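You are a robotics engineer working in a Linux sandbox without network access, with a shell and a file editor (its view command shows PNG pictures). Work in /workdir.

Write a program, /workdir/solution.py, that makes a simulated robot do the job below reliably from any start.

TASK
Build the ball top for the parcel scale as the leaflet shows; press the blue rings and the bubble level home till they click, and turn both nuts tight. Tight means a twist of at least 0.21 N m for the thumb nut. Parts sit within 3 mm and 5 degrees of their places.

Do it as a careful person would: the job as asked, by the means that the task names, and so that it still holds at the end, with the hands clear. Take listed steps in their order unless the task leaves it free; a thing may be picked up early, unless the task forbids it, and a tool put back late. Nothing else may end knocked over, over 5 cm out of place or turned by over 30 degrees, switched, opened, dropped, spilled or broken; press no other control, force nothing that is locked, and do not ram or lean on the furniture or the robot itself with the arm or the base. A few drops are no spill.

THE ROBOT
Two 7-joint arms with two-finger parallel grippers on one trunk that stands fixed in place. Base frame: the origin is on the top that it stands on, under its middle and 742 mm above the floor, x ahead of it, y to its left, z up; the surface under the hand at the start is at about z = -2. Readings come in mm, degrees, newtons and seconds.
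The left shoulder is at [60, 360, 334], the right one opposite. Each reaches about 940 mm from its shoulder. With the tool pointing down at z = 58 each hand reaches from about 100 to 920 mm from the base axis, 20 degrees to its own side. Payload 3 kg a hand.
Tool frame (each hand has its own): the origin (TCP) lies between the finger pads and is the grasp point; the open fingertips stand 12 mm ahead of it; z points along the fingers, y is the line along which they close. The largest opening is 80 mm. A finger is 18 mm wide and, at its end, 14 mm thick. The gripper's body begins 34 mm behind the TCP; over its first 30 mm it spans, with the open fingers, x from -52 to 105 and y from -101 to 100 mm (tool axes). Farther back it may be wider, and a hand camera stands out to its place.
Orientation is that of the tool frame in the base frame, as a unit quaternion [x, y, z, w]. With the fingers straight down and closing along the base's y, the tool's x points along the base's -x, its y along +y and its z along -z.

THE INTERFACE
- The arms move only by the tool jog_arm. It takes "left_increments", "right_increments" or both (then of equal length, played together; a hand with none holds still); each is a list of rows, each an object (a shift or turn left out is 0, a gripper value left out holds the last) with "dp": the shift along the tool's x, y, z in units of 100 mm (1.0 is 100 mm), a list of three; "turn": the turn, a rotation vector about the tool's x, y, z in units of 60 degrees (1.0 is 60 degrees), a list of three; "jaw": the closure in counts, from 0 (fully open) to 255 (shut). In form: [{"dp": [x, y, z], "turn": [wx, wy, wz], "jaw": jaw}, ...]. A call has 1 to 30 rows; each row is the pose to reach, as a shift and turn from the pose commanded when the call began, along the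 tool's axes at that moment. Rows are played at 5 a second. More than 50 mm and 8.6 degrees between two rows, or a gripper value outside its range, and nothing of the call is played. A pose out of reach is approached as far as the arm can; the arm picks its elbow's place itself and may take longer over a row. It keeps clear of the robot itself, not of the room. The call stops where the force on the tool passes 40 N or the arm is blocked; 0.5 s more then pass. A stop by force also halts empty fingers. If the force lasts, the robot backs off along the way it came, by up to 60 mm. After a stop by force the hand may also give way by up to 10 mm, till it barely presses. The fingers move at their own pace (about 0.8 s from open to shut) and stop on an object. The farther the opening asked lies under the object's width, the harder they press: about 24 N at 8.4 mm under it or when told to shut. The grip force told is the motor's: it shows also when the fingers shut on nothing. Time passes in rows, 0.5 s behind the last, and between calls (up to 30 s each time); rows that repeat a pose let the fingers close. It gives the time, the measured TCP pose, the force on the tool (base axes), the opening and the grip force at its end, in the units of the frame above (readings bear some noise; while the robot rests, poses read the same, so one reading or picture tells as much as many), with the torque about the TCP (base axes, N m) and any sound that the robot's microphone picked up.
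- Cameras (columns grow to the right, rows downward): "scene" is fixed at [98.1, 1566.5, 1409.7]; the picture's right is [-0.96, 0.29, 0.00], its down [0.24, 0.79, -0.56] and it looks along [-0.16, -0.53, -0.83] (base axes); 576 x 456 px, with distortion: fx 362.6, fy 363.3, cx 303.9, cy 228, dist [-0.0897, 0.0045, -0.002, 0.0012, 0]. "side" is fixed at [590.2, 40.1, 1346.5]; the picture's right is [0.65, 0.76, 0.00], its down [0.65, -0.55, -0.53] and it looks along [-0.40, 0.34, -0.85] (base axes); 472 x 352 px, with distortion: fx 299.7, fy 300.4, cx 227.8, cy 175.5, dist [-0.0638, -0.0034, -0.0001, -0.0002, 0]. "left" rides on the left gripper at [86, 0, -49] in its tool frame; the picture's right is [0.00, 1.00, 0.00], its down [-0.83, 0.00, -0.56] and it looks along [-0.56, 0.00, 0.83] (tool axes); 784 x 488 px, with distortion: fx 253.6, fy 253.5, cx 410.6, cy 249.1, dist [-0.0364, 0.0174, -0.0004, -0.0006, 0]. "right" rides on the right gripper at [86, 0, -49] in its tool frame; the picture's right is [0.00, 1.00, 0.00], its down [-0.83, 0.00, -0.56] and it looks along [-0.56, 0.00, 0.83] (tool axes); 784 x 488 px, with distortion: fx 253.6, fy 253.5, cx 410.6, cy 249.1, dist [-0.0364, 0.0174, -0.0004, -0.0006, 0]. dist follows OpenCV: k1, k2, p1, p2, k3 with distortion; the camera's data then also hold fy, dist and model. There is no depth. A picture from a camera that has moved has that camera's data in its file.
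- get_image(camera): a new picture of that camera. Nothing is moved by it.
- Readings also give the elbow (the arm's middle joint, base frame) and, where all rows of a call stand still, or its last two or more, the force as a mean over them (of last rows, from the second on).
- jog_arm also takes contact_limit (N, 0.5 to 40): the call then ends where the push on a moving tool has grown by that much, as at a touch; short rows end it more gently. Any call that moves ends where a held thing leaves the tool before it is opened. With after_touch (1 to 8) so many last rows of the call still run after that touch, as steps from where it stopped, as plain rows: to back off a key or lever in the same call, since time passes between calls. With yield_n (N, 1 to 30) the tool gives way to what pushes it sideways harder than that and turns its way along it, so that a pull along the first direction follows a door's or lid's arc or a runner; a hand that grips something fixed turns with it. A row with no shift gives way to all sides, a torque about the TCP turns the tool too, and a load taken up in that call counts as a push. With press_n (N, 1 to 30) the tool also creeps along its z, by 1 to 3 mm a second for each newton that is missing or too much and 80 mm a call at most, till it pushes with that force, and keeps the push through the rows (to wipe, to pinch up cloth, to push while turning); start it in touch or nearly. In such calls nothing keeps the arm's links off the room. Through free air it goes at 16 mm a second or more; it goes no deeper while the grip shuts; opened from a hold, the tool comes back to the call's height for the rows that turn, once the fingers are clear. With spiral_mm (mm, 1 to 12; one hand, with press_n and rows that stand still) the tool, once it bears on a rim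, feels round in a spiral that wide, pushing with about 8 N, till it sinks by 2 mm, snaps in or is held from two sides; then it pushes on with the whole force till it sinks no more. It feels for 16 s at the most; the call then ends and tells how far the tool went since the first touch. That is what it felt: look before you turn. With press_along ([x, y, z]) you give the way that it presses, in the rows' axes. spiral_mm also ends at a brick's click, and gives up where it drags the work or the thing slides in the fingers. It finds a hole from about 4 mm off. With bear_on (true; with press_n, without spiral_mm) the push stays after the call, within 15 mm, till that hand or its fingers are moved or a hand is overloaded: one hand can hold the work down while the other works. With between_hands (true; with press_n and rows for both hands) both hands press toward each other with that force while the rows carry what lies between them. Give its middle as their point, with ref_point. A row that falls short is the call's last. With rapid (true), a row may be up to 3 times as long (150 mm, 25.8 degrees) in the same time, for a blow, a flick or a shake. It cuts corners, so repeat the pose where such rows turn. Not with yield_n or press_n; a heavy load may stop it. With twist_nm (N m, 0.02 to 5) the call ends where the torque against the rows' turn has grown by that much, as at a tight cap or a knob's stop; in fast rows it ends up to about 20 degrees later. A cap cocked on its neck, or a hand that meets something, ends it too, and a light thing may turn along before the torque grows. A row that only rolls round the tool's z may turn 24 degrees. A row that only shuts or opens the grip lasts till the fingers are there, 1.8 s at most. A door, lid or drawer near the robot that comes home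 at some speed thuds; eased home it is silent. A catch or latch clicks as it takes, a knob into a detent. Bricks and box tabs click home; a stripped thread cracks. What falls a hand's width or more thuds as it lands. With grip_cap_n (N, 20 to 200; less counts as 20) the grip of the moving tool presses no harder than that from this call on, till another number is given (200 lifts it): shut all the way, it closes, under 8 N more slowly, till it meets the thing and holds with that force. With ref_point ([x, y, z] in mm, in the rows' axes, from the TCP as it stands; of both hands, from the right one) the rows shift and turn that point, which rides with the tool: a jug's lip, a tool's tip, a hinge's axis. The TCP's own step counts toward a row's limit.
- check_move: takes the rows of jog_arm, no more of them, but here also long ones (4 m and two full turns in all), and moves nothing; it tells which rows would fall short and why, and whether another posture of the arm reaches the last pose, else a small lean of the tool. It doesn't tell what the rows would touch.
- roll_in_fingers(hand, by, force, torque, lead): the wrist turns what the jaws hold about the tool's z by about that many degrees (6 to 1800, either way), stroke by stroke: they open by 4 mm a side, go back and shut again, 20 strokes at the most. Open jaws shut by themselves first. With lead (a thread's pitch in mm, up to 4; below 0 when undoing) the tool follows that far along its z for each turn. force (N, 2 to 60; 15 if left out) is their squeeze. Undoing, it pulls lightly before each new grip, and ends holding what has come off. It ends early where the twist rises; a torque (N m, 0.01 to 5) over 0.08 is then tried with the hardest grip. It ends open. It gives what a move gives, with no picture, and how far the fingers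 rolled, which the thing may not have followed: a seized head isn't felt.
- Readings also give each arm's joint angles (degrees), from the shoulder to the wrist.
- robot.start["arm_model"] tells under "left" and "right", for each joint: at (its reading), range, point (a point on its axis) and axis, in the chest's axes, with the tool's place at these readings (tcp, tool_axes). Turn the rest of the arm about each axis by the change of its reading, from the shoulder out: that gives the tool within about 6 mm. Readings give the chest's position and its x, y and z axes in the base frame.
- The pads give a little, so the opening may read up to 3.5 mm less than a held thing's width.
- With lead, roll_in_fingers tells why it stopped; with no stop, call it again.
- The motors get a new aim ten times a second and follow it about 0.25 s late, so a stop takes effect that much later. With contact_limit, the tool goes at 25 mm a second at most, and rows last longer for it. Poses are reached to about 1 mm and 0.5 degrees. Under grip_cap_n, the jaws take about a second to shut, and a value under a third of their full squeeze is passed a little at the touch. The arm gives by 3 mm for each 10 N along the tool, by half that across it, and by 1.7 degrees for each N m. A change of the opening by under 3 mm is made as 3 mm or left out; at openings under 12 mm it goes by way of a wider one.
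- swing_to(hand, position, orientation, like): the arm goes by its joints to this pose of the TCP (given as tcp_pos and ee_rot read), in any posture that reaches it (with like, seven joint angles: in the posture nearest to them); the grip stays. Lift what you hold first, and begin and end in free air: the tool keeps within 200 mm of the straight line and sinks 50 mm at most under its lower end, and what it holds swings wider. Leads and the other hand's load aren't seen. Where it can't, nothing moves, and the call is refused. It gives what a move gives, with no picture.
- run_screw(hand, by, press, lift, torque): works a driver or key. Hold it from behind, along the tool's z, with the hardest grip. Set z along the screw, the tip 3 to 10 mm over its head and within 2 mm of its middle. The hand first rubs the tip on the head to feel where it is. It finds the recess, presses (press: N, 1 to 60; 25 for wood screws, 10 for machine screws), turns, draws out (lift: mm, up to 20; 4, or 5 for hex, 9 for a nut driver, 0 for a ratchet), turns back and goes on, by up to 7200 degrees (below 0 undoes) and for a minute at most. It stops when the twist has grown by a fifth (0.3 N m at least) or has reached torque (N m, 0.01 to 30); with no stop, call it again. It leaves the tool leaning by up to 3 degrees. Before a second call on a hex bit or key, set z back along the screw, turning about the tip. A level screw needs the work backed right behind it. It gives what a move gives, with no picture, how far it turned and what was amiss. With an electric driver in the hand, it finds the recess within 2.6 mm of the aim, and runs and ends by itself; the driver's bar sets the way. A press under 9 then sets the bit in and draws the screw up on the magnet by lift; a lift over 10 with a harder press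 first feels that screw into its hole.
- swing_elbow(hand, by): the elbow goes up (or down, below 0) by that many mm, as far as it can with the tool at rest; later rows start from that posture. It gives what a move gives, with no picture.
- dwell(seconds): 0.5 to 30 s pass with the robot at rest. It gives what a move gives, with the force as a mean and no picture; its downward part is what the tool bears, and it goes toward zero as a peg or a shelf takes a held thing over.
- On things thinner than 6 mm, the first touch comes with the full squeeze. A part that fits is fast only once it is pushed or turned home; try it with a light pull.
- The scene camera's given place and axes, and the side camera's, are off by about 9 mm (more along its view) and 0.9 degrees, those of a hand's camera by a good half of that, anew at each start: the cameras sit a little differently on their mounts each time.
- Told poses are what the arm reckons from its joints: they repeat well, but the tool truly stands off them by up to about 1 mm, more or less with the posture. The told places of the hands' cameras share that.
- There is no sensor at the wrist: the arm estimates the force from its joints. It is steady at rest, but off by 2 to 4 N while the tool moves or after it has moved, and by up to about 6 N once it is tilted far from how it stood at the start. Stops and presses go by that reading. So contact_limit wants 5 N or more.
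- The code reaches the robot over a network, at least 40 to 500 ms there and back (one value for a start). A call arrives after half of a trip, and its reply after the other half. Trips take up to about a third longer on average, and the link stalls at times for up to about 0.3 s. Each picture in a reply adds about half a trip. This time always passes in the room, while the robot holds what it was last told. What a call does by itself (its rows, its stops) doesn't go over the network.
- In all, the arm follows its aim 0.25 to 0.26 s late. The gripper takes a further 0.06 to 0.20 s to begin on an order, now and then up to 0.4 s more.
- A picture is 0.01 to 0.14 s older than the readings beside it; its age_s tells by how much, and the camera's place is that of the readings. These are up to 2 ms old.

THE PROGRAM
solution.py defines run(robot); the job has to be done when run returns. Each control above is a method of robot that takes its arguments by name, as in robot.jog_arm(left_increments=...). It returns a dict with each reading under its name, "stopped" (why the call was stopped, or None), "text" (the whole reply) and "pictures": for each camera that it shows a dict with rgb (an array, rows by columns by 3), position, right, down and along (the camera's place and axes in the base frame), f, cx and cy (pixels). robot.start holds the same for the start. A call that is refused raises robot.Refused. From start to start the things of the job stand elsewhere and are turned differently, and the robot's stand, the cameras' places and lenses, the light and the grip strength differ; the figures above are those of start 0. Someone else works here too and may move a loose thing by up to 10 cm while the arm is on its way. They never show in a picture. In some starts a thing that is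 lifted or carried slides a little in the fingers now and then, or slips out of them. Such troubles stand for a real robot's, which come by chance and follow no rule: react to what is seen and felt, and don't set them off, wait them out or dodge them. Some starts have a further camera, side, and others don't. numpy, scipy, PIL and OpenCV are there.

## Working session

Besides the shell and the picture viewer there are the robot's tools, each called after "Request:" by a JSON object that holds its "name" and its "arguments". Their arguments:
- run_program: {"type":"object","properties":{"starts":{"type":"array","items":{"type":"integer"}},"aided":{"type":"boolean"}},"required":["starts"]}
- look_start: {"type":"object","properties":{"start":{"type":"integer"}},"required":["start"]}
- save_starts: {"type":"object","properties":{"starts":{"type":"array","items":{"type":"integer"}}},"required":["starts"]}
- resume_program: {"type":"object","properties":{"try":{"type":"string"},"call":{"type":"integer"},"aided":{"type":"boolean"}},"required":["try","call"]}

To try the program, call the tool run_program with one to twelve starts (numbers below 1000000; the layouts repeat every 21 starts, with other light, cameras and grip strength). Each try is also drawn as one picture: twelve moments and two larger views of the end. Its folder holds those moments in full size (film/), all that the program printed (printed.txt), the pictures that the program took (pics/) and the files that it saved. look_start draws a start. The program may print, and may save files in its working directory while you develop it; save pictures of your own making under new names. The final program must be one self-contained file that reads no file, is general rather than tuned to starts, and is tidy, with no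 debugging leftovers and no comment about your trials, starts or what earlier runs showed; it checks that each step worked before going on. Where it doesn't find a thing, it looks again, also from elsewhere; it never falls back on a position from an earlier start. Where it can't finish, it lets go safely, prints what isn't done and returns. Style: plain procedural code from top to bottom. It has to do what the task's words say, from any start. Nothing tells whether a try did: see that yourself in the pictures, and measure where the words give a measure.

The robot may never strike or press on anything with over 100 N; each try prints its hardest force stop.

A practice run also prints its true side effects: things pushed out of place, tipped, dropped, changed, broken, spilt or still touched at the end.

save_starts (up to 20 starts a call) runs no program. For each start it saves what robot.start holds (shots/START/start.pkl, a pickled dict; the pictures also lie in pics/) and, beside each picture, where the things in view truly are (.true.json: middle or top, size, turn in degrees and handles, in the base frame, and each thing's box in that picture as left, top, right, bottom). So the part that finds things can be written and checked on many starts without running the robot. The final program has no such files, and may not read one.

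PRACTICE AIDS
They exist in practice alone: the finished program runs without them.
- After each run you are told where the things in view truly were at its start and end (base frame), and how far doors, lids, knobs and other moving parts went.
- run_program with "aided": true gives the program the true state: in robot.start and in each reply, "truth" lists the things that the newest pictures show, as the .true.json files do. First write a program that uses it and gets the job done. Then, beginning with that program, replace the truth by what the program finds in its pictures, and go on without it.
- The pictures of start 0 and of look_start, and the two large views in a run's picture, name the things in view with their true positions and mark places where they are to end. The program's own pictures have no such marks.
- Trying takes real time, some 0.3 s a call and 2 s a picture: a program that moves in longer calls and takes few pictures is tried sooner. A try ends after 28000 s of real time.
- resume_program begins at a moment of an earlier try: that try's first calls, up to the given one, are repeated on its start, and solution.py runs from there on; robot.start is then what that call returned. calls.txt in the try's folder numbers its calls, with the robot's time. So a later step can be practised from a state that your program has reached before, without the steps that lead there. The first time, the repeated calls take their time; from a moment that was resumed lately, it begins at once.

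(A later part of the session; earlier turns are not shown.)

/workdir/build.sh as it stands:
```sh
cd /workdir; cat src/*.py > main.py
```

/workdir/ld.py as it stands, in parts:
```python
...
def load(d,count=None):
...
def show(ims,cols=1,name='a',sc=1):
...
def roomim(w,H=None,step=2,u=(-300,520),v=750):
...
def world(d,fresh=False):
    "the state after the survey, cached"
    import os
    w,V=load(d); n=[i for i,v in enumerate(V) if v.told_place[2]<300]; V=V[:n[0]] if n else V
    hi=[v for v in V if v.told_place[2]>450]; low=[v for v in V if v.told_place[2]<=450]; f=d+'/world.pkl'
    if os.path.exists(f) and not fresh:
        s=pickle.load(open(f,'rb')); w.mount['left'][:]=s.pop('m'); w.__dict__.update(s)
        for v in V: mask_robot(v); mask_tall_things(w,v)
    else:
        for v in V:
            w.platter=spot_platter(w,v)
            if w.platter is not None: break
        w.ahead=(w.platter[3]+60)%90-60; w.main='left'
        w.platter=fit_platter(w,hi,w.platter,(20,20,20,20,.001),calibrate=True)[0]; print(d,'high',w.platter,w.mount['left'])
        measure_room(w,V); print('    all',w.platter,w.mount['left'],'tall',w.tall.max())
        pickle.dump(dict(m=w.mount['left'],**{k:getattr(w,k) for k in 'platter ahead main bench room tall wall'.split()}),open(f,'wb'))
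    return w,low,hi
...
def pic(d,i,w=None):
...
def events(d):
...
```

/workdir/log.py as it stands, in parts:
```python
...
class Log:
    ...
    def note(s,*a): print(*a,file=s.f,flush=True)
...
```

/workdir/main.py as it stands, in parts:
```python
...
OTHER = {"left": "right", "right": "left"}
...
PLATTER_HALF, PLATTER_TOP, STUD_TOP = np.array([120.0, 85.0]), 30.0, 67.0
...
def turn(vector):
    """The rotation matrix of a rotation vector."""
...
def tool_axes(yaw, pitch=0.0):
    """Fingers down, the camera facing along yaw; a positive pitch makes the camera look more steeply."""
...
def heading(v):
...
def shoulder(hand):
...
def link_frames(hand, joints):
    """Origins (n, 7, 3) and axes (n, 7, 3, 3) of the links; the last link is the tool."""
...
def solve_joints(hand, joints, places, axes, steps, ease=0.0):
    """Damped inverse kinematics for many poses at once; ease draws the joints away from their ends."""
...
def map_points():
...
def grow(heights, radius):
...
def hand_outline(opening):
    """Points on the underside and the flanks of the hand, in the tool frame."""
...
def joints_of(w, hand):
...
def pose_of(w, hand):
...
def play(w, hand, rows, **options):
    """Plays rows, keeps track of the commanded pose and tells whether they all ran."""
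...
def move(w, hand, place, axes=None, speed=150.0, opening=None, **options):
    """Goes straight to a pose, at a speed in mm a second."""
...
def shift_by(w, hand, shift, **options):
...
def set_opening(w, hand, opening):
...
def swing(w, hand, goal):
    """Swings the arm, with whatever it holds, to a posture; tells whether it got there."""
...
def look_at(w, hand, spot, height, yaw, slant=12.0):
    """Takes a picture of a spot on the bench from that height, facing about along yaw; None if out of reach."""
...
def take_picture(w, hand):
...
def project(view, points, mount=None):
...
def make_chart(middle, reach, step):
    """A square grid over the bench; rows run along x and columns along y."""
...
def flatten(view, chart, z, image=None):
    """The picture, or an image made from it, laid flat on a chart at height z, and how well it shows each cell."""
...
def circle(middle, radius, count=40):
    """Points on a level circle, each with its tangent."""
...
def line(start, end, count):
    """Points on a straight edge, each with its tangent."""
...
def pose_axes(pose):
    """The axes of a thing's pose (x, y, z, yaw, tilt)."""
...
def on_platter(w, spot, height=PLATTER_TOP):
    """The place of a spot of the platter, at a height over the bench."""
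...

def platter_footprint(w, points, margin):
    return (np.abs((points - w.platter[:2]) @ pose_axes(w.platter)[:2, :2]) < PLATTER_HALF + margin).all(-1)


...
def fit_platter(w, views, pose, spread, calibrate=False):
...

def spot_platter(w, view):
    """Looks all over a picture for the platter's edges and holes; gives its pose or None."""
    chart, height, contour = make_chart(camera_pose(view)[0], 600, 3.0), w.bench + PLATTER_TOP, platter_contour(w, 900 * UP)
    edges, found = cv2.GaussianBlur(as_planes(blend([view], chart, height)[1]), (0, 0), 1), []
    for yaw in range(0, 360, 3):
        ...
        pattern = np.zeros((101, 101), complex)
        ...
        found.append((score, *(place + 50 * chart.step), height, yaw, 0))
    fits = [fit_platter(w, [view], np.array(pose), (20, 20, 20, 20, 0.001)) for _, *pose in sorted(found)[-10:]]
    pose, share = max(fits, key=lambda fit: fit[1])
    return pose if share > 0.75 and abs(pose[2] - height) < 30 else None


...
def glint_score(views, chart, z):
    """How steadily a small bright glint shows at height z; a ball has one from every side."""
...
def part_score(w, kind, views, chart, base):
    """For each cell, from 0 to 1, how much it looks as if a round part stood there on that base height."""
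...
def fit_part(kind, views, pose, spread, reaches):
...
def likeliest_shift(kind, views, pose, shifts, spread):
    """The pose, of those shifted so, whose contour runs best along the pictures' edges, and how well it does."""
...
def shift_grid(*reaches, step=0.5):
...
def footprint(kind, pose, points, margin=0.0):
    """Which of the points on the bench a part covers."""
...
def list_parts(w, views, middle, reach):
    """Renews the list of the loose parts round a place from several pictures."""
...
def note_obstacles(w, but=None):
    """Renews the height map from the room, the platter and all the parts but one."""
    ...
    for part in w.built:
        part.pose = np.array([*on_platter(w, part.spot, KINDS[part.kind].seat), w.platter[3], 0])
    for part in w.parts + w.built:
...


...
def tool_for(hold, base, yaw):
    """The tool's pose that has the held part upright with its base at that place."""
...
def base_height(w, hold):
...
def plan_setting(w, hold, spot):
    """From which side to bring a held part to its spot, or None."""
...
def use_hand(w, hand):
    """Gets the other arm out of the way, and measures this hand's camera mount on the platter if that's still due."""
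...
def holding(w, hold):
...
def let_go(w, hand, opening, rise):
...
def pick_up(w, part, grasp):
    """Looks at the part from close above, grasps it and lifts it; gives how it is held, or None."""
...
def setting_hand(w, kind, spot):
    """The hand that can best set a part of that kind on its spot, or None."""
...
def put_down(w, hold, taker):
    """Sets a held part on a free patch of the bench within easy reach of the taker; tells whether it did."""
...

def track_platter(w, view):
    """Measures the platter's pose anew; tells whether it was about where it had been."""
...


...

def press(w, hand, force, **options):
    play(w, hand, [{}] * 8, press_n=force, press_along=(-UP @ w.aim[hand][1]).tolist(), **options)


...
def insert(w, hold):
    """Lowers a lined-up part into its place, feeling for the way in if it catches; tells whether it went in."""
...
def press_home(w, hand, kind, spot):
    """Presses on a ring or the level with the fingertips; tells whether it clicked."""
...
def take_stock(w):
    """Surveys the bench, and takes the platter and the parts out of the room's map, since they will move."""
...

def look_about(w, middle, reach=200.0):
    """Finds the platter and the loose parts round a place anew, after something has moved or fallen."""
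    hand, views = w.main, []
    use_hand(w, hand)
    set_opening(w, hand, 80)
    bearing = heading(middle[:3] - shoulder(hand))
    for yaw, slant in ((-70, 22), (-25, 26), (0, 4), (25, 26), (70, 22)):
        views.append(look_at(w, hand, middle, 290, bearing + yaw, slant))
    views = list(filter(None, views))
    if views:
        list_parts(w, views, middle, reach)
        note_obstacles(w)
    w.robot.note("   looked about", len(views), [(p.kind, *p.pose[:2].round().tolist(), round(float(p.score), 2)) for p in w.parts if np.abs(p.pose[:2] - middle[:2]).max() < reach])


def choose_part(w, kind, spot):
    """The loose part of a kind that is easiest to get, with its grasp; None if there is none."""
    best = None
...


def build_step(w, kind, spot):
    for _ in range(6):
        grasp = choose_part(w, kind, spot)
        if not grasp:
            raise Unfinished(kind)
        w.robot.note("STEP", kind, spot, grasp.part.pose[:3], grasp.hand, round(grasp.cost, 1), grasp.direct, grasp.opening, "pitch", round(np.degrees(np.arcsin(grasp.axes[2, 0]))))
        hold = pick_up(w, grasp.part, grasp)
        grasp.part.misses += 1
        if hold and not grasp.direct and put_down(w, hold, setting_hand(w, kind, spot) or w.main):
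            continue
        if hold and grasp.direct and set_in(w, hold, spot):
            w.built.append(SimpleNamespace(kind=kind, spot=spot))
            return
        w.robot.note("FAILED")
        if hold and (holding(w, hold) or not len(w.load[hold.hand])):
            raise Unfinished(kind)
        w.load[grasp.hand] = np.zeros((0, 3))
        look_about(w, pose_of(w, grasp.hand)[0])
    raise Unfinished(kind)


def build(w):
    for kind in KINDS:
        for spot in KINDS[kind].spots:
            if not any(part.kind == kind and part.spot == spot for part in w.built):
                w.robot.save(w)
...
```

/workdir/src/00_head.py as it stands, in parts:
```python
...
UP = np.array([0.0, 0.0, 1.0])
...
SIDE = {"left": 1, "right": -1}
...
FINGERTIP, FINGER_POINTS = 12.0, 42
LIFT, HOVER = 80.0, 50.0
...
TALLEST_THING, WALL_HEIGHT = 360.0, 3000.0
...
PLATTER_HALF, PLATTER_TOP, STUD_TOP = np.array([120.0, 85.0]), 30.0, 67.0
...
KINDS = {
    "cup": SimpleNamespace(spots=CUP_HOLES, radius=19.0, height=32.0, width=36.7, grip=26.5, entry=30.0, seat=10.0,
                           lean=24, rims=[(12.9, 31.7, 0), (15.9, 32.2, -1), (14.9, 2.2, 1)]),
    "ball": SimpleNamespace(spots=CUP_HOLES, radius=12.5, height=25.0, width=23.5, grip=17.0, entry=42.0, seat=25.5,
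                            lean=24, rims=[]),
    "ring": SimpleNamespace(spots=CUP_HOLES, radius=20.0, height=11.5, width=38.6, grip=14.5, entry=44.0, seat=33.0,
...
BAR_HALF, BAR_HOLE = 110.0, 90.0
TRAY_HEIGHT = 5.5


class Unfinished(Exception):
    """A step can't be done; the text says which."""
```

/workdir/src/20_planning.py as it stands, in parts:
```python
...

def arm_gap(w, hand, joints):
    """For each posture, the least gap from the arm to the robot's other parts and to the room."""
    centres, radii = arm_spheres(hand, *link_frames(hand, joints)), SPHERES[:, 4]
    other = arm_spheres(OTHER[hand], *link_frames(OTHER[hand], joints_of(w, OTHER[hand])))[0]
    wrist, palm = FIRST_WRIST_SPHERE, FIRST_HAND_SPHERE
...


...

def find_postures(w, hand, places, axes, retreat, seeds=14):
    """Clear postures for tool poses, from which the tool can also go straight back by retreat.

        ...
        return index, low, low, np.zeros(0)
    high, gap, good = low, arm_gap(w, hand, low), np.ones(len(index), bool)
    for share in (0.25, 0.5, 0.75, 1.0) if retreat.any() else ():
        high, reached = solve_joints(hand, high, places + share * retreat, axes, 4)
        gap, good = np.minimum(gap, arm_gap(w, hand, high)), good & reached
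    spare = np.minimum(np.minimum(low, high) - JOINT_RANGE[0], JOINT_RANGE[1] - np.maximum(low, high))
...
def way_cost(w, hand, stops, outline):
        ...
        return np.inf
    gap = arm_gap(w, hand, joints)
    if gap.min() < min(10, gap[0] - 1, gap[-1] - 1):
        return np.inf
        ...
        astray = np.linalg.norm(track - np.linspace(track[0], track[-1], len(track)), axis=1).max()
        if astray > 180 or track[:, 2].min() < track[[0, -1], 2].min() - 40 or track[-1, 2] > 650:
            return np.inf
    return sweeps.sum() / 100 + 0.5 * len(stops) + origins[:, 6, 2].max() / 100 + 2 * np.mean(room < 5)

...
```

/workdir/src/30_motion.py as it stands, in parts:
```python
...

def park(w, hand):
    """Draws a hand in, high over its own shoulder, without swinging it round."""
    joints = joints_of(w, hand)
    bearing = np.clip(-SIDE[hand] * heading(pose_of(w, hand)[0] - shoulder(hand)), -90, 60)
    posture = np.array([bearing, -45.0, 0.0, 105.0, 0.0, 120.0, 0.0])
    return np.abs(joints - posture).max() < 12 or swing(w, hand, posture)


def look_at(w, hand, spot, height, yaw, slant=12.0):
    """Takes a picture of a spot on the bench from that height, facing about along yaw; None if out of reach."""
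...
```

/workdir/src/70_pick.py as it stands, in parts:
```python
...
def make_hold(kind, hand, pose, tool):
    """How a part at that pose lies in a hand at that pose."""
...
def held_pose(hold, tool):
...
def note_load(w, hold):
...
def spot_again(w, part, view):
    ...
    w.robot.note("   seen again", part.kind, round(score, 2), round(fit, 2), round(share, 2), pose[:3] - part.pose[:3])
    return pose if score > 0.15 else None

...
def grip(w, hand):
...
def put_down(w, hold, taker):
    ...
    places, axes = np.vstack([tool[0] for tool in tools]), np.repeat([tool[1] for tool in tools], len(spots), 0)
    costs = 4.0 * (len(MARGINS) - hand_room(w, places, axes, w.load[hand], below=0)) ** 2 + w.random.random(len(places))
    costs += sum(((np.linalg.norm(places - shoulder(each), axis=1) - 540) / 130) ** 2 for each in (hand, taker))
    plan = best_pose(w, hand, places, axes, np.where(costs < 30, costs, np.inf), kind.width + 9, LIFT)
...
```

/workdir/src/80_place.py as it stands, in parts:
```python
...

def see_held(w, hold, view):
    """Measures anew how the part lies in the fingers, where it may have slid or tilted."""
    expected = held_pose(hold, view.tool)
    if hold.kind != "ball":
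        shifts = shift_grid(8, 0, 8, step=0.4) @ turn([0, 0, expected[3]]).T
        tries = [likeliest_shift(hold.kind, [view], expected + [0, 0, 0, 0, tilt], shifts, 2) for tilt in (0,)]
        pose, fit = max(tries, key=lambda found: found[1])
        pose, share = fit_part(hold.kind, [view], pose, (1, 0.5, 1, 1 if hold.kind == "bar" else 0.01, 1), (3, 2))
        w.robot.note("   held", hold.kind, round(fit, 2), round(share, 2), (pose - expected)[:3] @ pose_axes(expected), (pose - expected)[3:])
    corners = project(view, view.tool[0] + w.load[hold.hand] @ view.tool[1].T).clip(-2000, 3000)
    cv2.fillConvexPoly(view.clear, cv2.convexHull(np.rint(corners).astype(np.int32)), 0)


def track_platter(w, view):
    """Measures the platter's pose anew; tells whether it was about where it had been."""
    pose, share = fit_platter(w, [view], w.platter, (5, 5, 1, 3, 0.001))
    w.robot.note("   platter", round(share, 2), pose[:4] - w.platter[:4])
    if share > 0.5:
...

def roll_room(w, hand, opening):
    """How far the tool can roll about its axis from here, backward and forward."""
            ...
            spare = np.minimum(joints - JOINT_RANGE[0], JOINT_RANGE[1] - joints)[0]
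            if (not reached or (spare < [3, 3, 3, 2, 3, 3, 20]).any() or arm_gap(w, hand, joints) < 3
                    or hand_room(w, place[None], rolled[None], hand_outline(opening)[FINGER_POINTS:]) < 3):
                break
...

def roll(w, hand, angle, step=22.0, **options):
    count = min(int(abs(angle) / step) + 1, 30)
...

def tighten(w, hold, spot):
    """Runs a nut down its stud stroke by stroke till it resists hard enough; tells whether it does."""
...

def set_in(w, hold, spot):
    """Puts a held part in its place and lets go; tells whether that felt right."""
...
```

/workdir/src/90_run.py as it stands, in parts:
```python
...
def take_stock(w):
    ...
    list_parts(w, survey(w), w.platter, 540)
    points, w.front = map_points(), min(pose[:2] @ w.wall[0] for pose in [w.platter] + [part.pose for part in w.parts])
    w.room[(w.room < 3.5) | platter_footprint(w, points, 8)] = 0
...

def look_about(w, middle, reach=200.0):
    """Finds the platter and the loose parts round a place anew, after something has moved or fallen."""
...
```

View /workdir/v/a.png

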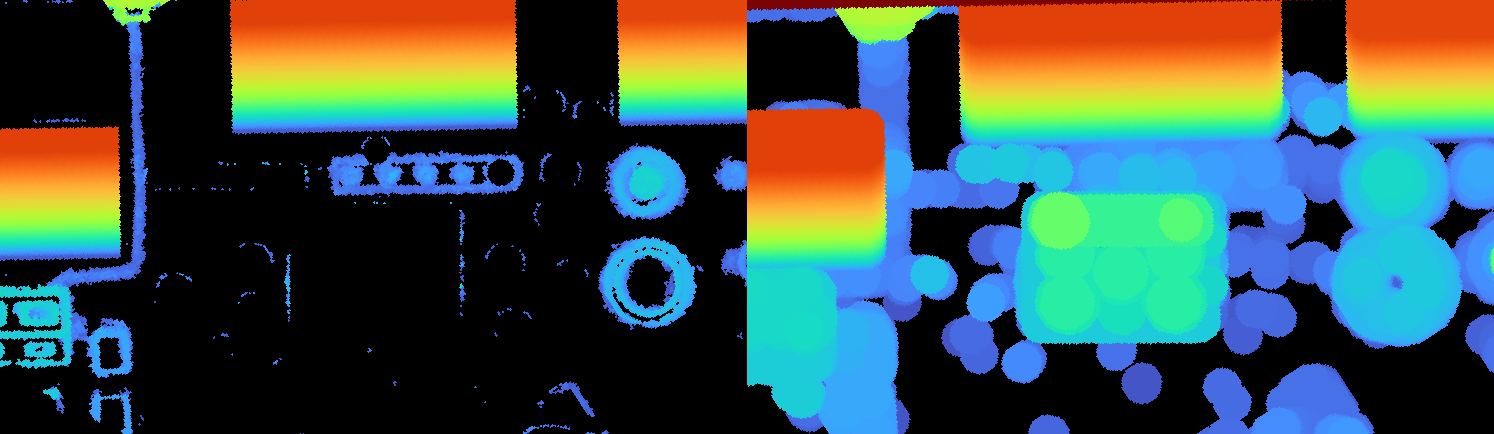

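```bash
cd /workdir && python - <<'E'
s=open('src/80_place.py').read()
old=s[s.index("def see_held("):s.index("    corners = project(view")]
s=s.replace(old,'''def see_held(w, hold, view):
    """Measures anew how the part lies in the fingers, where it may have slid or tilted, and masks it in the picture."""
    expected, best, best_fit = held_pose(hold, view.tool), None, 0.2
    shifts = shift_grid(8, 0.5, 8) @ turn([0, 0, expected[3]]).T
    for tilt in (0,) if hold.kind == "ball" else (0, 4, -4, 9, -9, 15, -15, 22, -22, 30, -30):
        pose = expected + [0, 0, 0, 0, tilt]
        pose[:3] += (pose_axes(expected) - pose_axes(pose)) @ UP * (KINDS[hold.kind].grip - 6)
        pose, fit = likeliest_shift(hold.kind, [view], pose, shifts, 3)
        if fit - 0.04 * (tilt != 0) > best_fit:
            best, best_fit = pose, fit - 0.04 * (tilt != 0)
    if best is not None:
        spread = (2, 1, 2, 0.3 if hold.kind == "bar" else 0.01, 0.5 if best[4] == expected[4] else 3)
        pose = fit_part(hold.kind, [view], best, spread, (3, 2))[0]
        w.robot.note("   held", hold.kind, round(best_fit, 2), (pose - expected)[:3] @ pose_axes(expected), (pose - expected)[3:])
        vars(hold).update(vars(make_hold(hold.kind, hold.hand, pose, view.tool)))
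        note_load(w, hold)
''')
s=s.replace("(5, 5, 1, 3, 0.001)","(3, 3, 1, 2, 0.001)")
old=s[s.index("def roll("):s.index("def set_in(")]
s=s.replace(old,'''def roll(w, hand, angle, step=22.0, sink=0.0, **options):
    """Rolls the tool about its axis, clockwise from above, by a step a row."""
    count = min(int(abs(angle) / step) + 1, 30)
    return play(w, hand, [{"dp": [0, 0, sink * k / count / 100], "turn": [0, 0, angle * k / count / 60]}
                          for k in range(1, count + 1)], **options)


def start_thread(w, hold, angle):
    """Turns a nut about its own axis, however it lies in the fingers, with a light push."""
    turns = np.linspace(0, -angle * hold.axes[:, 2], int(angle / 8) + 2)[1:]
    shifts = [hold.offset - turn(vector) @ hold.offset - hold.axes[:, 2] for vector in turns]
    play(w, hold.hand, [{"dp": (shift / 100).tolist(), "turn": (vector / 60).tolist()}
                        for shift, vector in zip(shifts, turns)], twist_nm=0.4)


def stroke(w, hand, angle, step, limit):
    """Grips the nut, turns it and lets go; tells whether it resisted with the limit or let the fingers slip."""
    grip(w, hand)
    roll(w, hand, angle, step, twist_nm=limit)
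    resisted, loaded = "torque grew" in w.reading["text"], w.reading[hand + "_moment"][2]
    set_opening(w, hand, NUT_OPENING)
    w.robot.note("   stroke", angle, resisted, round(loaded - w.reading[hand + "_moment"][2], 2))
    return resisted or abs(loaded - w.reading[hand + "_moment"][2]) > 1.2 * TIGHT


def tighten(w, hold):
    """Runs a nut down its stud stroke by stroke till it is tight; tells whether it is."""
    hand, start = hold.hand, held_pose(hold, pose_of(w, hold.hand))[:3] + KINDS["nut"].grip * UP
    turned = min(roll_room(w, hand)[1], 160)
    start_thread(w, hold, turned)
    set_opening(w, hand, NUT_OPENING)
    while turned < 11 * 360:
        move(w, hand, start - min(turned / 360 + 1, 6.5) * UP, tool_axes(heading(-w.aim[hand][1][:, 0])))
        roll(w, hand, -(roll_room(w, hand)[0] // 30 * 30))
        angle = max(roll_room(w, hand)[1], 20)
        if stroke(w, hand, angle, 22, 1.4 * TIGHT) and turned > 3.5 * 360:
            roll(w, hand, -min(roll_room(w, hand)[0], 60))
            if stroke(w, hand, 30, 3, 1.7 * TIGHT):
                return True
        turned += angle
    return False


''')
s=s.replace("def roll_room(w, hand, opening):","def roll_room(w, hand):").replace("hand_outline(opening)[FINGER_POINTS:]) < 3)","hand_outline(NUT_OPENING)[FINGER_POINTS:]) < 3)")
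s=s.replace("tighten(w, hold, spot)","tighten(w, hold)")
open('src/80_place.py','w').write(s)
s=open('src/00_head.py').read()
s=s.replace("TRAY_HEIGHT = 5.5\n","TRAY_HEIGHT = 5.5\nNUT_OPENING, TIGHT = 38.0, 0.21\n")
open('src/00_head.py','w').write(s)
s=open('src/70_pick.py').read()
s=s.replace("return pose if score > 0.15 else None","return pose if fit + score / 4 > 0.33 else None")
s=s.replace(" ** 2 + w.random.random(len(places))\n"," ** 2\n    costs += w.random.random(len(places)) + np.linalg.norm(places - w.aim[hand][0], axis=1) / 150\n")
open('src/70_pick.py','w').write(s)
s=open('src/90_run.py').read()
old=s[s.index("    points, w.front"):s.index("def look_about")]
s=s.replace(old,'''    points = map_points()
    w.front = min(pose[:2] @ w.wall[0] for pose in [w.platter] + [part.pose for part in w.parts])
    covered = np.any([platter_footprint(w, points, 6)] + [footprint(p.kind, p.pose, points, 5) for p in w.parts], 0)
    w.room[((w.room < 3.5) | covered) & (w.tall == 0) & (w.room < WALL_HEIGHT)] = 0
    count, labels = cv2.connectedComponents(np.uint8(w.room > 0))
    sizes = np.bincount(labels[grow(np.uint8(covered), 9) == 0], minlength=count)
    w.room[(sizes[labels] < 4) & (w.room < 45)] = 0
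    note_obstacles(w)


''')
open('src/90_run.py','w').write(s)
E
sh build.sh; cat > t17.py <<'E'
from ld import *
def chk(w,v,k,spot):
    pose=np.array([*on_platter(w,spot,KINDS[k].seat),w.platter[3],0])
    if k=='ball':
        rgb,wt=flatten(v,make_chart(pose,6,1),pose[2]+19); return int(rgb.min(2).max()),round(float(glint_score([v],make_chart(pose,20,1.25),pose[2]+19)[12:21,12:21].max()),2)
    p,fit=likeliest_shift(k,[v],pose,shift_grid(1.5,1.5,0),3); return round(float(fit),2)
for d in sys.argv[1:]:
    R={}
    E=list(events(d))
    for j,(i,k,spot,what) in enumerate(E):
        if what=='check':
            w,v=pic(d,i); w.built.append(SimpleNamespace(kind=k,spot=spot)); track_platter(w,v); R.setdefault(k,[]).append(chk(w,v,k,spot))
            nk={'cup':'ball','ball':'ring','bar':'nut','ring':'level','level':'bar'}.get(k)
            if nk: R.setdefault('no '+nk,[]).append(chk(w,v,nk,spot if k in('cup','ball') else KINDS[nk].spots[0]))
            if k=='cup': w,v=pic(d,E[j-2][0]); track_platter(w,v); R.setdefault('no cup',[]).append(chk(w,v,k,spot))
    for k in sorted(R,key=lambda k:k[-3:]): print(k,R[k])
E
python t17.py runs/021_start1 runs/021_start2
```

```text
no ball [(61, 0.0), (70, 0.0), (51, 0.0), (47, 0.0), (52, 0.0)]
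ball [(233, 0.79), (283, 0.98), (251, 0.96), (265, 0.98), (254, 0.98)]
cup [0.76, 0.79, 0.76, 0.77, 0.77]
no cup [0.04, 0.03, 0.03, 0.03, 0.03]
no ring [0.46, 0.56, 0.47, 0.51, 0.5]
ring [0.67, 0.7, 0.63, 0.72]
no level [0.02, 0.06, 0.2, 0.02]
no ball [(62, 0.0), (61, 0.0), (40, 0.0), (35, 0.0), (54, 0.0)]
ball [(280, 0.61), (275, 0.92), (251, 0.51), (273, 0.72), (275, 0.86)]
no bar [0.01]
bar [0.79]
cup [0.76, 0.76, 0.72, 0.76, 0.74]
no cup [0.02, 0.01, 0.02, 0.03, 0.02]
no ring [0.54, 0.52, 0.42, 0.51, 0.42]
ring [0.71, 0.76, 0.71, 0.7, 0.65]
no nut [0.28]
nut [0.88]
no level [0.11, 0.0, -0.0, 0.24, 0.14]
level [0.75]
```

```bash
cd /workdir && python - <<'E'
s=open('src/80_place.py').read()
old=s[s.index("def track_platter("):s.index("def press(")]
s=s.replace(old,'''def track_platter(w, views):
    """Measures the platter's pose anew, also if someone has moved it; gives how far it has moved, or None."""
    pose, share = fit_platter(w, views, w.platter, (3, 3, 1, 2, 0.001))
    w.robot.note("   platter", round(share, 2), pose[:4] - w.platter[:4])
    if share < 0.55:
        pose = spot_platter(w, views[0], 0.6, 3)
        if pose is None:
            return None
    moved = np.abs(pose[:4] - w.platter[:4]).max()
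    w.platter, w.bench = pose, pose[2] - PLATTER_TOP
    if moved > 3:
        note_obstacles(w)
    return moved


def bring_over(w, hold, spot):
    """Carries a part to just above its spot and lines it up by eye; tells whether that worked."""
    hand, entry = hold.hand, KINDS[hold.kind].entry
    for _ in range(3):
        plan, upright = plan_setting(w, hold, spot), hold.axes[:, 2]
        if not plan or not swing(w, hand, plan.joints):
            return False
        for go, height in ((move, 18), (steer, 10), (steer, 4)):
            if height > 4:
                view = take_picture(w, hand)
                see_held(w, hold, view)
                moved = track_platter(w, [view])
                if moved is None:
                    return False
                if moved > 8 or upright @ hold.axes[:, 2] < 0.995:
                    break
            place, axes = tool_for(hold, on_platter(w, spot, entry + height), w.platter[3] + plan.yaw)
            if not go(w, hand, place, axes, speed=3 * height + 10) or not holding(w, hold):
                return False
        else:
            w.robot.note("   off", (held_pose(hold, pose_of(w, hand))[:3] - on_platter(w, spot, entry)) @ pose_axes(held_pose(hold, pose_of(w, hand))))
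            return True
    return False


''')
old=s[s.index("def set_in("):]
s=s.replace(old,'''def in_place(w, kind, spot, views):
    """Whether the pictures show a part of that kind on its spot."""
    pose = seat_pose(w, kind, spot)
    if kind in ("ball", "ring"):
        score = 2 * part_score(w, kind, views, make_chart(pose, 30, 1.25), pose[2])[20:29, 20:29].max()
    else:
        score = likeliest_shift(kind, views, pose, shift_grid(2, 2, 0), 3)[1]
    w.robot.note("   check", kind, spot, round(score, 2))
    return score > 0.42


def set_in(w, hold, spot):
    """Puts a held part in its place, makes it fast and lets go; tells whether that felt and looks right."""
    hand, kind, w.clicked = hold.hand, KINDS[hold.kind], False
    if not bring_over(w, hold, spot):
        return False
    if not insert(w, hold):
        shift_by(w, hand, (kind.entry + HOVER - base_height(w, hold)) * UP, speed=50)
        return False
    w.robot.note("   in", (held_pose(hold, pose_of(w, hand))[:3] - on_platter(w, spot, 0)) @ pose_axes(held_pose(hold, pose_of(w, hand))))
    if hold.kind in CLICKING and not w.clicked:
        press(w, hand, 26)
    fast = hold.kind != "nut" or tighten(w, hold)
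    let_go(w, hand, kind.width + 9, kind.entry + HOVER - base_height(w, hold))
    view = take_picture(w, hand)
    track_platter(w, [view])
    there = in_place(w, hold.kind, spot, [view])
    if hold.kind in CLICKING:
        return w.clicked or there and press_home(w, hand, hold.kind, spot)
    return there and fast
''')
open('src/80_place.py','w').write(s)
s=open('src/00_head.py').read()
s=s.replace("TRAY_HEIGHT = 5.5\n",'CLICKING = ("ring", "level")\nTRAY_HEIGHT = 5.5\n')
open('src/00_head.py','w').write(s)
s=open('src/50_platter.py').read()
s=s.replace("def spot_platter(w, view):","def spot_platter(w, view, least_share=0.75, height_spread=20):")
s=s.replace("(20, 20, 20, 20, 0.001)) for _, *pose in sorted(found)[-10:]]","(20, 20, height_spread, 20, 0.001))\n            for _, *pose in sorted(found)[-10:]]")
s=s.replace("share > 0.75 and abs(pose[2] - height) < 30","share > least_share and abs(pose[2] - height) < 1.5 * height_spread")
s=s.replace('''def platter_footprint(''','''def seat_pose(w, kind, spot):
    return np.array([*on_platter(w, spot, KINDS[kind].seat), w.platter[3], 0])


def platter_footprint(''')
open('src/50_platter.py','w').write(s)
s=open('src/60_parts.py').read()
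s=s.replace("part.pose = np.array([*on_platter(w, part.spot, KINDS[part.kind].seat), w.platter[3], 0])","part.pose = seat_pose(w, part.kind, part.spot)")
open('src/60_parts.py','w').write(s)
s=open('src/90_run.py').read()
old=s[s.index("def look_about("):s.index("def choose_part(")]
s=s.replace(old,'''def look_about(w, middle, reach=200.0):
    """Finds the platter and the loose parts round a place anew; gives the pictures."""
    hand, bearing = w.main, heading(middle[:3] - shoulder(w.main))
    use_hand(w, hand)
    set_opening(w, hand, 80)
    views = [look_at(w, hand, middle, 290, bearing + yaw, slant)
             for yaw, slant in ((0, 4), (-70, 22), (-25, 26), (25, 26), (70, 22))]
    views = list(filter(None, views))
    if views:
        track_platter(w, views)
        list_parts(w, views, middle, reach)
        note_obstacles(w)
    w.robot.note("   looked about", len(views), [(p.kind, *p.pose[:2].round().tolist(), round(float(p.score), 2)) for p in w.parts if np.abs(p.pose[:2] - middle[:2]).max() < reach])
    return views


''')
old=s[s.index("def build_step("):s.index("def build(w)")]
s=s.replace(old,'''def build_step(w, kind, spot):
    for _ in range(6):
        grasp = choose_part(w, kind, spot)
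        if not grasp:
            raise Unfinished(f"no {kind} is in sight and in reach")
        w.robot.note("STEP", kind, spot, grasp.part.pose[:3], grasp.hand, round(grasp.cost, 1), grasp.direct, grasp.opening, "pitch", round(np.degrees(np.arcsin(grasp.axes[2, 0]))))
        hold = pick_up(w, grasp.part, grasp)
        grasp.part.misses += 1
        if hold and grasp.direct and set_in(w, hold, spot):
            return
        if hold and holding(w, hold):
            taker = setting_hand(w, kind, spot) or w.main
            if any(holding(w, hold) and put_down(w, hold, taker) for _ in range(3)):
                if grasp.direct:
                    look_about(w, w.platter)
                continue
            if holding(w, hold):
                raise Unfinished(f"there is no way on with the {kind}")
        w.robot.note("FAILED")
        w.load[grasp.hand] = np.zeros((0, 3))
        look_about(w, pose_of(w, grasp.hand)[0])
    raise Unfinished(f"the {kind} wouldn't go in")


''')
s=s.replace("                build_step(w, kind, spot)\n","                build_step(w, kind, spot)\n                w.built.append(SimpleNamespace(kind=kind, spot=spot))\n")
open('src/90_run.py','w').write(s)
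E
sh build.sh; cat > sim.py <<'E'
"""dev: kinematic dry run of all the planning on a surveyed room"""
from ld import *
import main,os
class Fake:
    class Refused(Exception): pass
    def __init__(s,w): s.w=w; s.out=[]
    def note(s,*a):
        if a[0]=='STEP': s.out.append(f"{a[1]}{a[3][:2].round().astype(int)}{a[4][0]} c{a[5]:.0f}"+(f" p{a[9]}" if a[9] else '')+' RELAY'*(not a[6])+' n'*int(a[7]<2*KINDS[a[1]].radius+10) if a[5]>6 or a[9] else a[1][0])
        elif a[0][0]!=' ': s.out.append(' '.join(map(str,a)))
    def save(s,w): pass
    def at(s,h,q,**k):
        o,f=link_frames(h,q); return {**s.w.reading,h+'_joint angles':q,h+'_tcp_pos':o[0,6],h+'_ee_rot':Rotation.from_matrix(f[0,6]).as_quat(),'stopped':None,'text':'','heard':'snap',**k}
    def swing_to(s,hand,like,**k): return s.at(hand,np.array(like))
    def jog_arm(s,**k):
        h='left' if 'left_increments' in k else 'right'; q=joints_of(s.w,h); p,a=s.w.aim[h]; op=s.w.reading[h+'_opening']; ok=[True]
        for r in k[h+'_increments']:
            if 'dp' in r: q,ok=solve_joints(h,q,p+a@np.array(r['dp'])*100,a@turn(np.array(r['turn'])*60),8); q=q[0]
            if 'jaw' in r: op=max(80*(1-r['jaw']/255),s.width if r['jaw']==255 else 0)
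        if not ok[0]: s.note('SHORT',q.round())
        return s.at(h,q,**{h+'_opening':op})
def seen(w,part,view): w.robot.width=KINDS[part.kind].width; return part.pose
main.take_picture=lambda w,h:None; main.spot_again=seen; main.see_held=lambda *a:None; main.track_platter=lambda *a:0; main.in_place=lambda *a:True; main.look_about=lambda *a:[]
def tight(w,hold): w.robot.note('roll',sum(roll_room(w,hold.hand))); return True
main.tighten=tight
sw=main.swing
def swing2(w,h,g):
    r=sw(w,h,g)
    if not r: w.robot.note('NOWAY',h,joints_of(w,h).round(),g.round())
    return r
main.swing=swing2
def start(d):
    w,V,hi=world(d); main.survey=lambda w:V; w.robot=Fake(w); take_stock(w); w.aim={h:pose_of(w,h) for h in SIDE}; w.mount['right'][:]=1; w.reading.update(stopped=None,text=''); return w
if __name__=='__main__':
  for d in sys.argv[1:]:
    w=start(d); t=time.time()
    try: build(w); r='OK'
    except Unfinished as e: r=f'UNFINISHED {e} {[(p.kind,p.pose[:2].round()) for p in w.parts if p.kind in str(e)]}'
    print(d[5:],f'{time.time()-t:.0f}s',', '.join(w.robot.out),r,flush=True)
E
sed -i 's/w,V=load(d); n=\[i/w,V=load(d,34); n=[i/; s/V=V\[:n\[0\]\] if n else V$/V=V[:n[0]] if n else V; w.reading=V[-1].meta["reading"]/' ld.py
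(python sim.py runs/014_start{5,8,9} > s1.txt 2>&1 & python sim.py runs/014_start48 runs/021_start{1,2} > s2.txt 2>&1; wait); cat s1.txt s2.txt
```

```text
014_start5 53s cup[416 548]l c5 p-12, NOWAY right [37. 18.  7. 84. -2. 79. 44.] [ 43. -45.   0. 105.   0. 120.   0.], cup[572 609]l c6 p-12, NOWAY right [37. 18.  7. 84. -2. 79. 44.] [ 43. -45.   0. 105.   0. 120.   0.], cup[213 580]l c5 p12, NOWAY right [37. 18.  7. 84. -2. 79. 44.] [ 43. -45.   0. 105.   0. 120.   0.], c, NOWAY right [37. 18.  7. 84. -2. 79. 44.] [ 43. -45.   0. 105.   0. 120.   0.], cup[141 522]l c8 p-12, NOWAY right [37. 18.  7. 84. -2. 79. 44.] [ 43. -45.   0. 105.   0. 120.   0.], ball[265  59]l c10 p12, NOWAY right [37. 18.  7. 84. -2. 79. 44.] [ 43. -45.   0. 105.   0. 120.   0.], ball[470 366]l c11 p12, NOWAY right [37. 18.  7. 84. -2. 79. 44.] [ 43. -45.   0. 105.   0. 120.   0.], ball[359  34]l c12 p12 n, NOWAY right [37. 18.  7. 84. -2. 79. 44.] [ 43. -45.   0. 105.   0. 120.   0.], ball[551  60]l c17 p-24, NOWAY right [37. 18.  7. 84. -2. 79. 44.] [ 43. -45.   0. 105.   0. 120.   0.] UNFINISHED no ball is in sight and in reach [('ball', array([438., -25.]))]
014_start8 47s c, NOWAY right [  4. -25.   4. 133.   2.  72.   8.] [  9. -45.   0. 105.   0. 120.   0.], cup[277 235]l c7 p-12, NOWAY right [  4. -25.   4. 133.   2.  72.   8.] [  9. -45.   0. 105.   0. 120.   0.], cup[230 396]l c8 p-12, NOWAY right [  4. -25.   4. 133.   2.  72.   8.] [  9. -45.   0. 105.   0. 120.   0.], cup[174 249]l c10 p-12 n, NOWAY right [  4. -25.   4. 133.   2.  72.   8.] [  9. -45.   0. 105.   0. 120.   0.] UNFINISHED no cup is in sight and in reach [('cup', array([186., 325.]))]
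014_start9 13s c, NOWAY right [ 37.   4.   6. 102.  -0.  74.  44.] [ 43. -45.   0. 105.   0. 120.   0.], c, NOWAY right [ 37.   4.   6. 102.  -0.  74.  44.] [ 43. -45.   0. 105.   0. 120.   0.], c, NOWAY right [ 37.   4.   6. 102.  -0.  74.  44.] [ 43. -45.   0. 105.   0. 120.   0.], c, NOWAY right [ 37.   4.   6. 102.  -0.  74.  44.] [ 43. -45.   0. 105.   0. 120.   0.] UNFINISHED no cup is in sight and in reach [('cup', array([875., 579.]))]
014_start48 47s c, NOWAY right [37. 20.  5. 80. -2. 80. 42.] [ 41. -45.   0. 105.   0. 120.   0.], c, NOWAY right [37. 20.  5. 80. -2. 80. 42.] [ 41. -45.   0. 105.   0. 120.   0.], c, NOWAY right [37. 20.  5. 80. -2. 80. 42.] [ 41. -45.   0. 105.   0. 120.   0.], c, NOWAY right [37. 20.  5. 80. -2. 80. 42.] [ 41. -45.   0. 105.   0. 120.   0.], c, NOWAY right [37. 20.  5. 80. -2. 80. 42.] [ 41. -45.   0. 105.   0. 120.   0.], b, NOWAY right [37. 20.  5. 80. -2. 80. 42.] [ 41. -45.   0. 105.   0. 120.   0.], b, NOWAY right [37. 20.  5. 80. -2. 80. 42.] [ 41. -45.   0. 105.   0. 120.   0.], b, NOWAY right [37. 20.  5. 80. -2. 80. 42.] [ 41. -45.   0. 105.   0. 120.   0.], ball[585 375]l c16 p24 n, NOWAY right [37. 20.  5. 80. -2. 80. 42.] [ 41. -45.   0. 105.   0. 120.   0.], ball[556 139]l c44 p48 RELAY n, NOWAY right [37. 20.  5. 80. -2. 80. 42.] [ 41. -45.   0. 105.   0. 120.   0.], b, NOWAY right [37. 20.  5. 80. -2. 80. 42.] [ 41. -45.   0. 105.   0. 120.   0.], r, NOWAY right [37. 20.  5. 80. -2. 80. 42.] [ 41. -45.   0. 105.   0. 120.   0.], r, NOWAY right [37. 20.  5. 80. -2. 80. 42.] [ 41. -45.   0. 105.   0. 120.   0.], r, NOWAY right [37. 20.  5. 80. -2. 80. 42.] [ 41. -45.   0. 105.   0. 120.   0.], r, NOWAY right [37. 20.  5. 80. -2. 80. 42.] [ 41. -45.   0. 105.   0. 120.   0.], ring[646 524]l c12 p12 n, NOWAY right [37.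 20.  5. 80. -2. 80. 42.] [ 41. -45.   0. 105.   0. 120.   0.], l, NOWAY right [37. 20.  5. 80. -2. 80. 42.] [ 41. -45.   0. 105.   0. 120.   0.] UNFINISHED no bar is in sight and in reach [('bar', array([813., 617.]))]
runs/021_start1 high [404.11 521.9   24.14 259.51   0.  ] [-2.24  3.8  -3.73 -0.02 -0.29 -0.15]
    all [404.35 522.09  24.08 259.41   0.  ] [-1.83  3.79 -4.19 -0.06 -0.32 -0.14] tall 274.02094
021_start1 95s c, NOWAY right [35. 15.  4. 87. -1. 78. 40.] [ 39. -45.   0. 105.   0. 120.   0.], c, NOWAY right [35. 15.  4. 87. -1. 78. 40.] [ 39. -45.   0. 105.   0. 120.   0.], c, NOWAY right [35. 15.  4. 87. -1. 78. 40.] [ 39. -45.   0. 105.   0. 120.   0.], c, NOWAY right [35. 15.  4. 87. -1. 78. 40.] [ 39. -45.   0. 105.   0. 120.   0.], c, NOWAY right [35. 15.  4. 87. -1. 78. 40.] [ 39. -45.   0. 105.   0. 120.   0.], b, NOWAY right [35. 15.  4. 87. -1. 78. 40.] [ 39. -45.   0. 105.   0. 120.   0.], b, NOWAY right [35. 15.  4. 87. -1. 78. 40.] [ 39. -45.   0. 105.   0. 120.   0.], ball[509 245]l c9 n, NOWAY right [35. 15.  4. 87. -1. 78. 40.] [ 39. -45.   0. 105.   0. 120.   0.], ball[425 734]l c10 p-12, NOWAY right [35. 15.  4. 87. -1. 78. 40.] [ 39. -45.   0. 105.   0. 120.   0.], ball[428 293]l c11 p12 n, NOWAY right [35. 15.  4. 87. -1. 78. 40.] [ 39. -45.   0. 105.   0. 120.   0.], r, NOWAY right [35. 15.  4. 87. -1. 78. 40.] [ 39. -45.   0. 105.   0. 120.   0.], ring[280 364]l c6, NOWAY right [35. 15.  4. 87. -1. 78. 40.] [ 39. -45.   0. 105.   0. 120.   0.], ring[283 263]l c11 n, NOWAY right [35. 15.  4. 87. -1. 78. 40.] [ 39. -45.   0. 105.   0. 120.   0.], ring[178 458]l c28 p48 RELAY, NOWAY right [35. 15.  4. 87. -1. 78. 40.] [ 39. -45.   0. 105.   0. 120.   0.], r, NOWAY right [35. 15.  4. 87. -1. 78. 40.] [ 39. -45.   0. 105.   0. 120.   0.], ring[196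 298]l c29 p48 RELAY, NOWAY right [35. 15.  4. 87. -1. 78. 40.] [ 39. -45.   0. 105.   0. 120.   0.], r, NOWAY right [35. 15.  4. 87. -1. 78. 40.] [ 39. -45.   0. 105.   0. 120.   0.], l, NOWAY right [35. 15.  4. 87. -1. 78. 40.] [ 39. -45.   0. 105.   0. 120.   0.], bar[638 724]l c14 p12 n, NOWAY right [35. 15.  4. 87. -1. 78. 40.] [ 39. -45.   0. 105.   0. 120.   0.], n, NOWAY right [35. 15.  4. 87. -1. 78. 40.] [ 39. -45.   0. 105.   0. 120.   0.], roll 320, nut[338 237]l c10 n, NOWAY right [35. 15.  4. 87. -1. 78. 40.] [ 39. -45.   0. 105.   0. 120.   0.], roll 310 OK
runs/021_start2 high [469.2  409.93  19.45 236.88   0.  ] [ 0.04  2.07 -3.08  0.3  -0.13  0.04]
    all [469.58 410.34  22.76 236.96   0.  ] [ 0.41  3.43 -4.48  0.3  -0.13  0.03] tall 275.29053
021_start2 68s c, NOWAY right [34. 25.  5. 72. -2. 83. 39.] [ 38. -45.   0. 105.   0. 120.   0.], c, NOWAY right [34. 25.  5. 72. -2. 83. 39.] [ 38. -45.   0. 105.   0. 120.   0.], c, NOWAY right [34. 25.  5. 72. -2. 83. 39.] [ 38. -45.   0. 105.   0. 120.   0.], c, NOWAY right [34. 25.  5. 72. -2. 83. 39.] [ 38. -45.   0. 105.   0. 120.   0.], c, NOWAY right [34. 25.  5. 72. -2. 83. 39.] [ 38. -45.   0. 105.   0. 120.   0.], b, NOWAY right [34. 25.  5. 72. -2. 83. 39.] [ 38. -45.   0. 105.   0. 120.   0.], b, NOWAY right [34. 25.  5. 72. -2. 83. 39.] [ 38. -45.   0. 105.   0. 120.   0.], b, NOWAY right [34. 25.  5. 72. -2. 83. 39.] [ 38. -45.   0. 105.   0. 120.   0.], ball[483 176]l c7, NOWAY right [34. 25.  5. 72. -2. 83. 39.] [ 38. -45.   0. 105.   0. 120.   0.], ball[612 315]l c16 p24 n, NOWAY right [34. 25.  5. 72. -2. 83. 39.] [ 38. -45.   0. 105.   0. 120.   0.], r, NOWAY right [34. 25.  5. 72. -2. 83. 39.] [ 38. -45.   0. 105.   0. 120.   0.], r, NOWAY right [34. 25.  5. 72. -2. 83. 39.] [ 38. -45.   0.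 105.   0. 120.   0.], r, NOWAY right [34. 25.  5. 72. -2. 83. 39.] [ 38. -45.   0. 105.   0. 120.   0.], r, NOWAY right [34. 25.  5. 72. -2. 83. 39.] [ 38. -45.   0. 105.   0. 120.   0.], ring[219 410]l c8 p-12, NOWAY right [34. 25.  5. 72. -2. 83. 39.] [ 38. -45.   0. 105.   0. 120.   0.], l, NOWAY right [34. 25.  5. 72. -2. 83. 39.] [ 38. -45.   0. 105.   0. 120.   0.], b, NOWAY right [34. 25.  5. 72. -2. 83. 39.] [ 38. -45.   0. 105.   0. 120.   0.], n, NOWAY right [34. 25.  5. 72. -2. 83. 39.] [ 38. -45.   0. 105.   0. 120.   0.], roll 320, nut[529  60]l c15 p12 RELAY, NOWAY right [34. 25.  5. 72. -2. 83. 39.] [ 38. -45.   0. 105.   0. 120.   0.], NOWAY left [-10.  15.  -0. 133.  -0.  32.  37.] [ 37.  25.  -2. 123. -18.  37. -60.], FAILED, nut[529  60]l c21 p12 RELAY, NOWAY right [34. 25.  5. 72. -2. 83. 39.] [ 38. -45.   0. 105.   0. 120.   0.], NOWAY left [-10.  15.  -0. 133.  -0.  32.  37.] [ 38.  25.  -4. 123. -17.  36. -61.], FAILED, nut[529  60]l c27 p12 RELAY, NOWAY right [34. 25.  5. 72. -2. 83. 39.] [ 38. -45.   0. 105.   0. 120.   0.], n, NOWAY right [34. 25.  5. 72. -2. 83. 39.] [ 38. -45.   0. 105.   0. 120.   0.], roll 310 OK
```

```bash
cd /workdir && python - <<'E'
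s=open('src/20_planning.py').read()
s=s.replace(" - 40 or track[-1, 2] > 650:"," - 40:")
s=s.replace("    gap = arm_gap(w, hand, joints)\n    if gap.min() < min(10, gap[0] - 1, gap[-1] - 1):","    gap, heights = arm_gap(w, hand, joints, joints_of(w, OTHER[hand])), origins[:, 6, 2]\n    if gap.min() < min(10, gap[0] - 1, gap[-1] - 1) or heights.max() > max(600, heights[0], heights[-1]) + 50:")
s=s.replace("origins[:, 6, 2].max() / 100","heights.max() / 100")
s=s.replace('''def arm_gap(w, hand, joints):
    """For each posture, the least gap from the arm to the robot's other parts and to the room."""''','''def arm_gap(w, hand, joints, other_joints):
    """For each posture, the least gap from the arm to the robot's other parts and to the room."""''')
s=s.replace("*link_frames(OTHER[hand], joints_of(w, OTHER[hand])))[0]","*link_frames(OTHER[hand], other_joints))[0]")
s=s.replace("    high, gap, good = low, arm_gap(w, hand, low),","    resting = rest_posture(w, OTHER[hand])\n    high, gap, good = low, arm_gap(w, hand, low, resting),").replace("arm_gap(w, hand, high))","arm_gap(w, hand, high, resting))")
s=s.replace('''def find_postures(''','''def rest_posture(w, hand):
    """The hand drawn in high over its own shoulder, without swinging it round."""
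    bearing = np.clip(-SIDE[hand] * heading(pose_of(w, hand)[0] - shoulder(hand)), -90, 60)
    return np.array([bearing, -45.0, 0.0, 105.0, 0.0, 120.0, 0.0])


def find_postures(''')
open('src/20_planning.py','w').write(s)
s=open('src/30_motion.py').read()
old=s[s.index("def park("):s.index("def look_at")]
s=s.replace(old,'''def park(w, hand):
    posture = rest_posture(w, hand)
    return np.abs(joints_of(w, hand) - posture).max() < 15 or swing(w, hand, posture)


''')
open('src/30_motion.py','w').write(s)
s=open('src/80_place.py').read()
s=s.replace('''or arm_gap(w, hand, joints) < 3
''','''
                    or arm_gap(w, hand, joints, joints_of(w, OTHER[hand])) < -15
''').replace(".any() \n",".any()\n")
open('src/80_place.py','w').write(s)
E
sh build.sh; cat > t18.py <<'E'
from sim import *
print(link_frames('right',[40,-45,0,105,0,120,0])[0][0].round())
ims=[]
for d in sys.argv[1:]:
    w=start(d); im=roomim(w,u=(-230,400),v=520,step=1.35)
    uv=lambda p:tuple(np.rint((np.array([400,520])-(p[:2]-w.platter[:2])@turn([0,0,w.ahead])[:2,:2])[::-1]/1.35).astype(int))
    for p in w.parts:
        if p.kind=='bar': cv2.line(im,uv(p.pose[:3]+110*pose_axes(p.pose)[:,0]),uv(p.pose[:3]-110*pose_axes(p.pose)[:,0]),(255,255,255),1)
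        else: cv2.circle(im,uv(p.pose),int(KINDS[p.kind].radius/1.35),(255,255,255),1); cv2.putText(im,p.kind[0],tuple(np.array(uv(p.pose))+[-4,4]),0,.4,(255,255,255))
    cv2.polylines(im,[np.array([uv(on_platter(w,PLATTER_HALF*s)) for s in ((1,1),(1,-1),(-1,-1),(-1,1))],np.int32)],True,(150,150,150))
    for h in SIDE: cv2.circle(im,uv(shoulder(h)),55,(255,0,255),1)
    cv2.putText(im,d[-8:],(5,455),0,.5,(255,255,0)); ims.append(im)
show(ims,2)
E
python t18.py runs/014_start{5,8,9,48} runs/021_start{1,2}
```

```text
[[  60. -360.  334.]
 [  60. -360.  334.]
 [-111. -504.  557.]
 [ -66. -466.  616.]
 [ 157. -279.  879.]
 [ 157. -279.  879.]
 [ 224. -222.  672.]]
```

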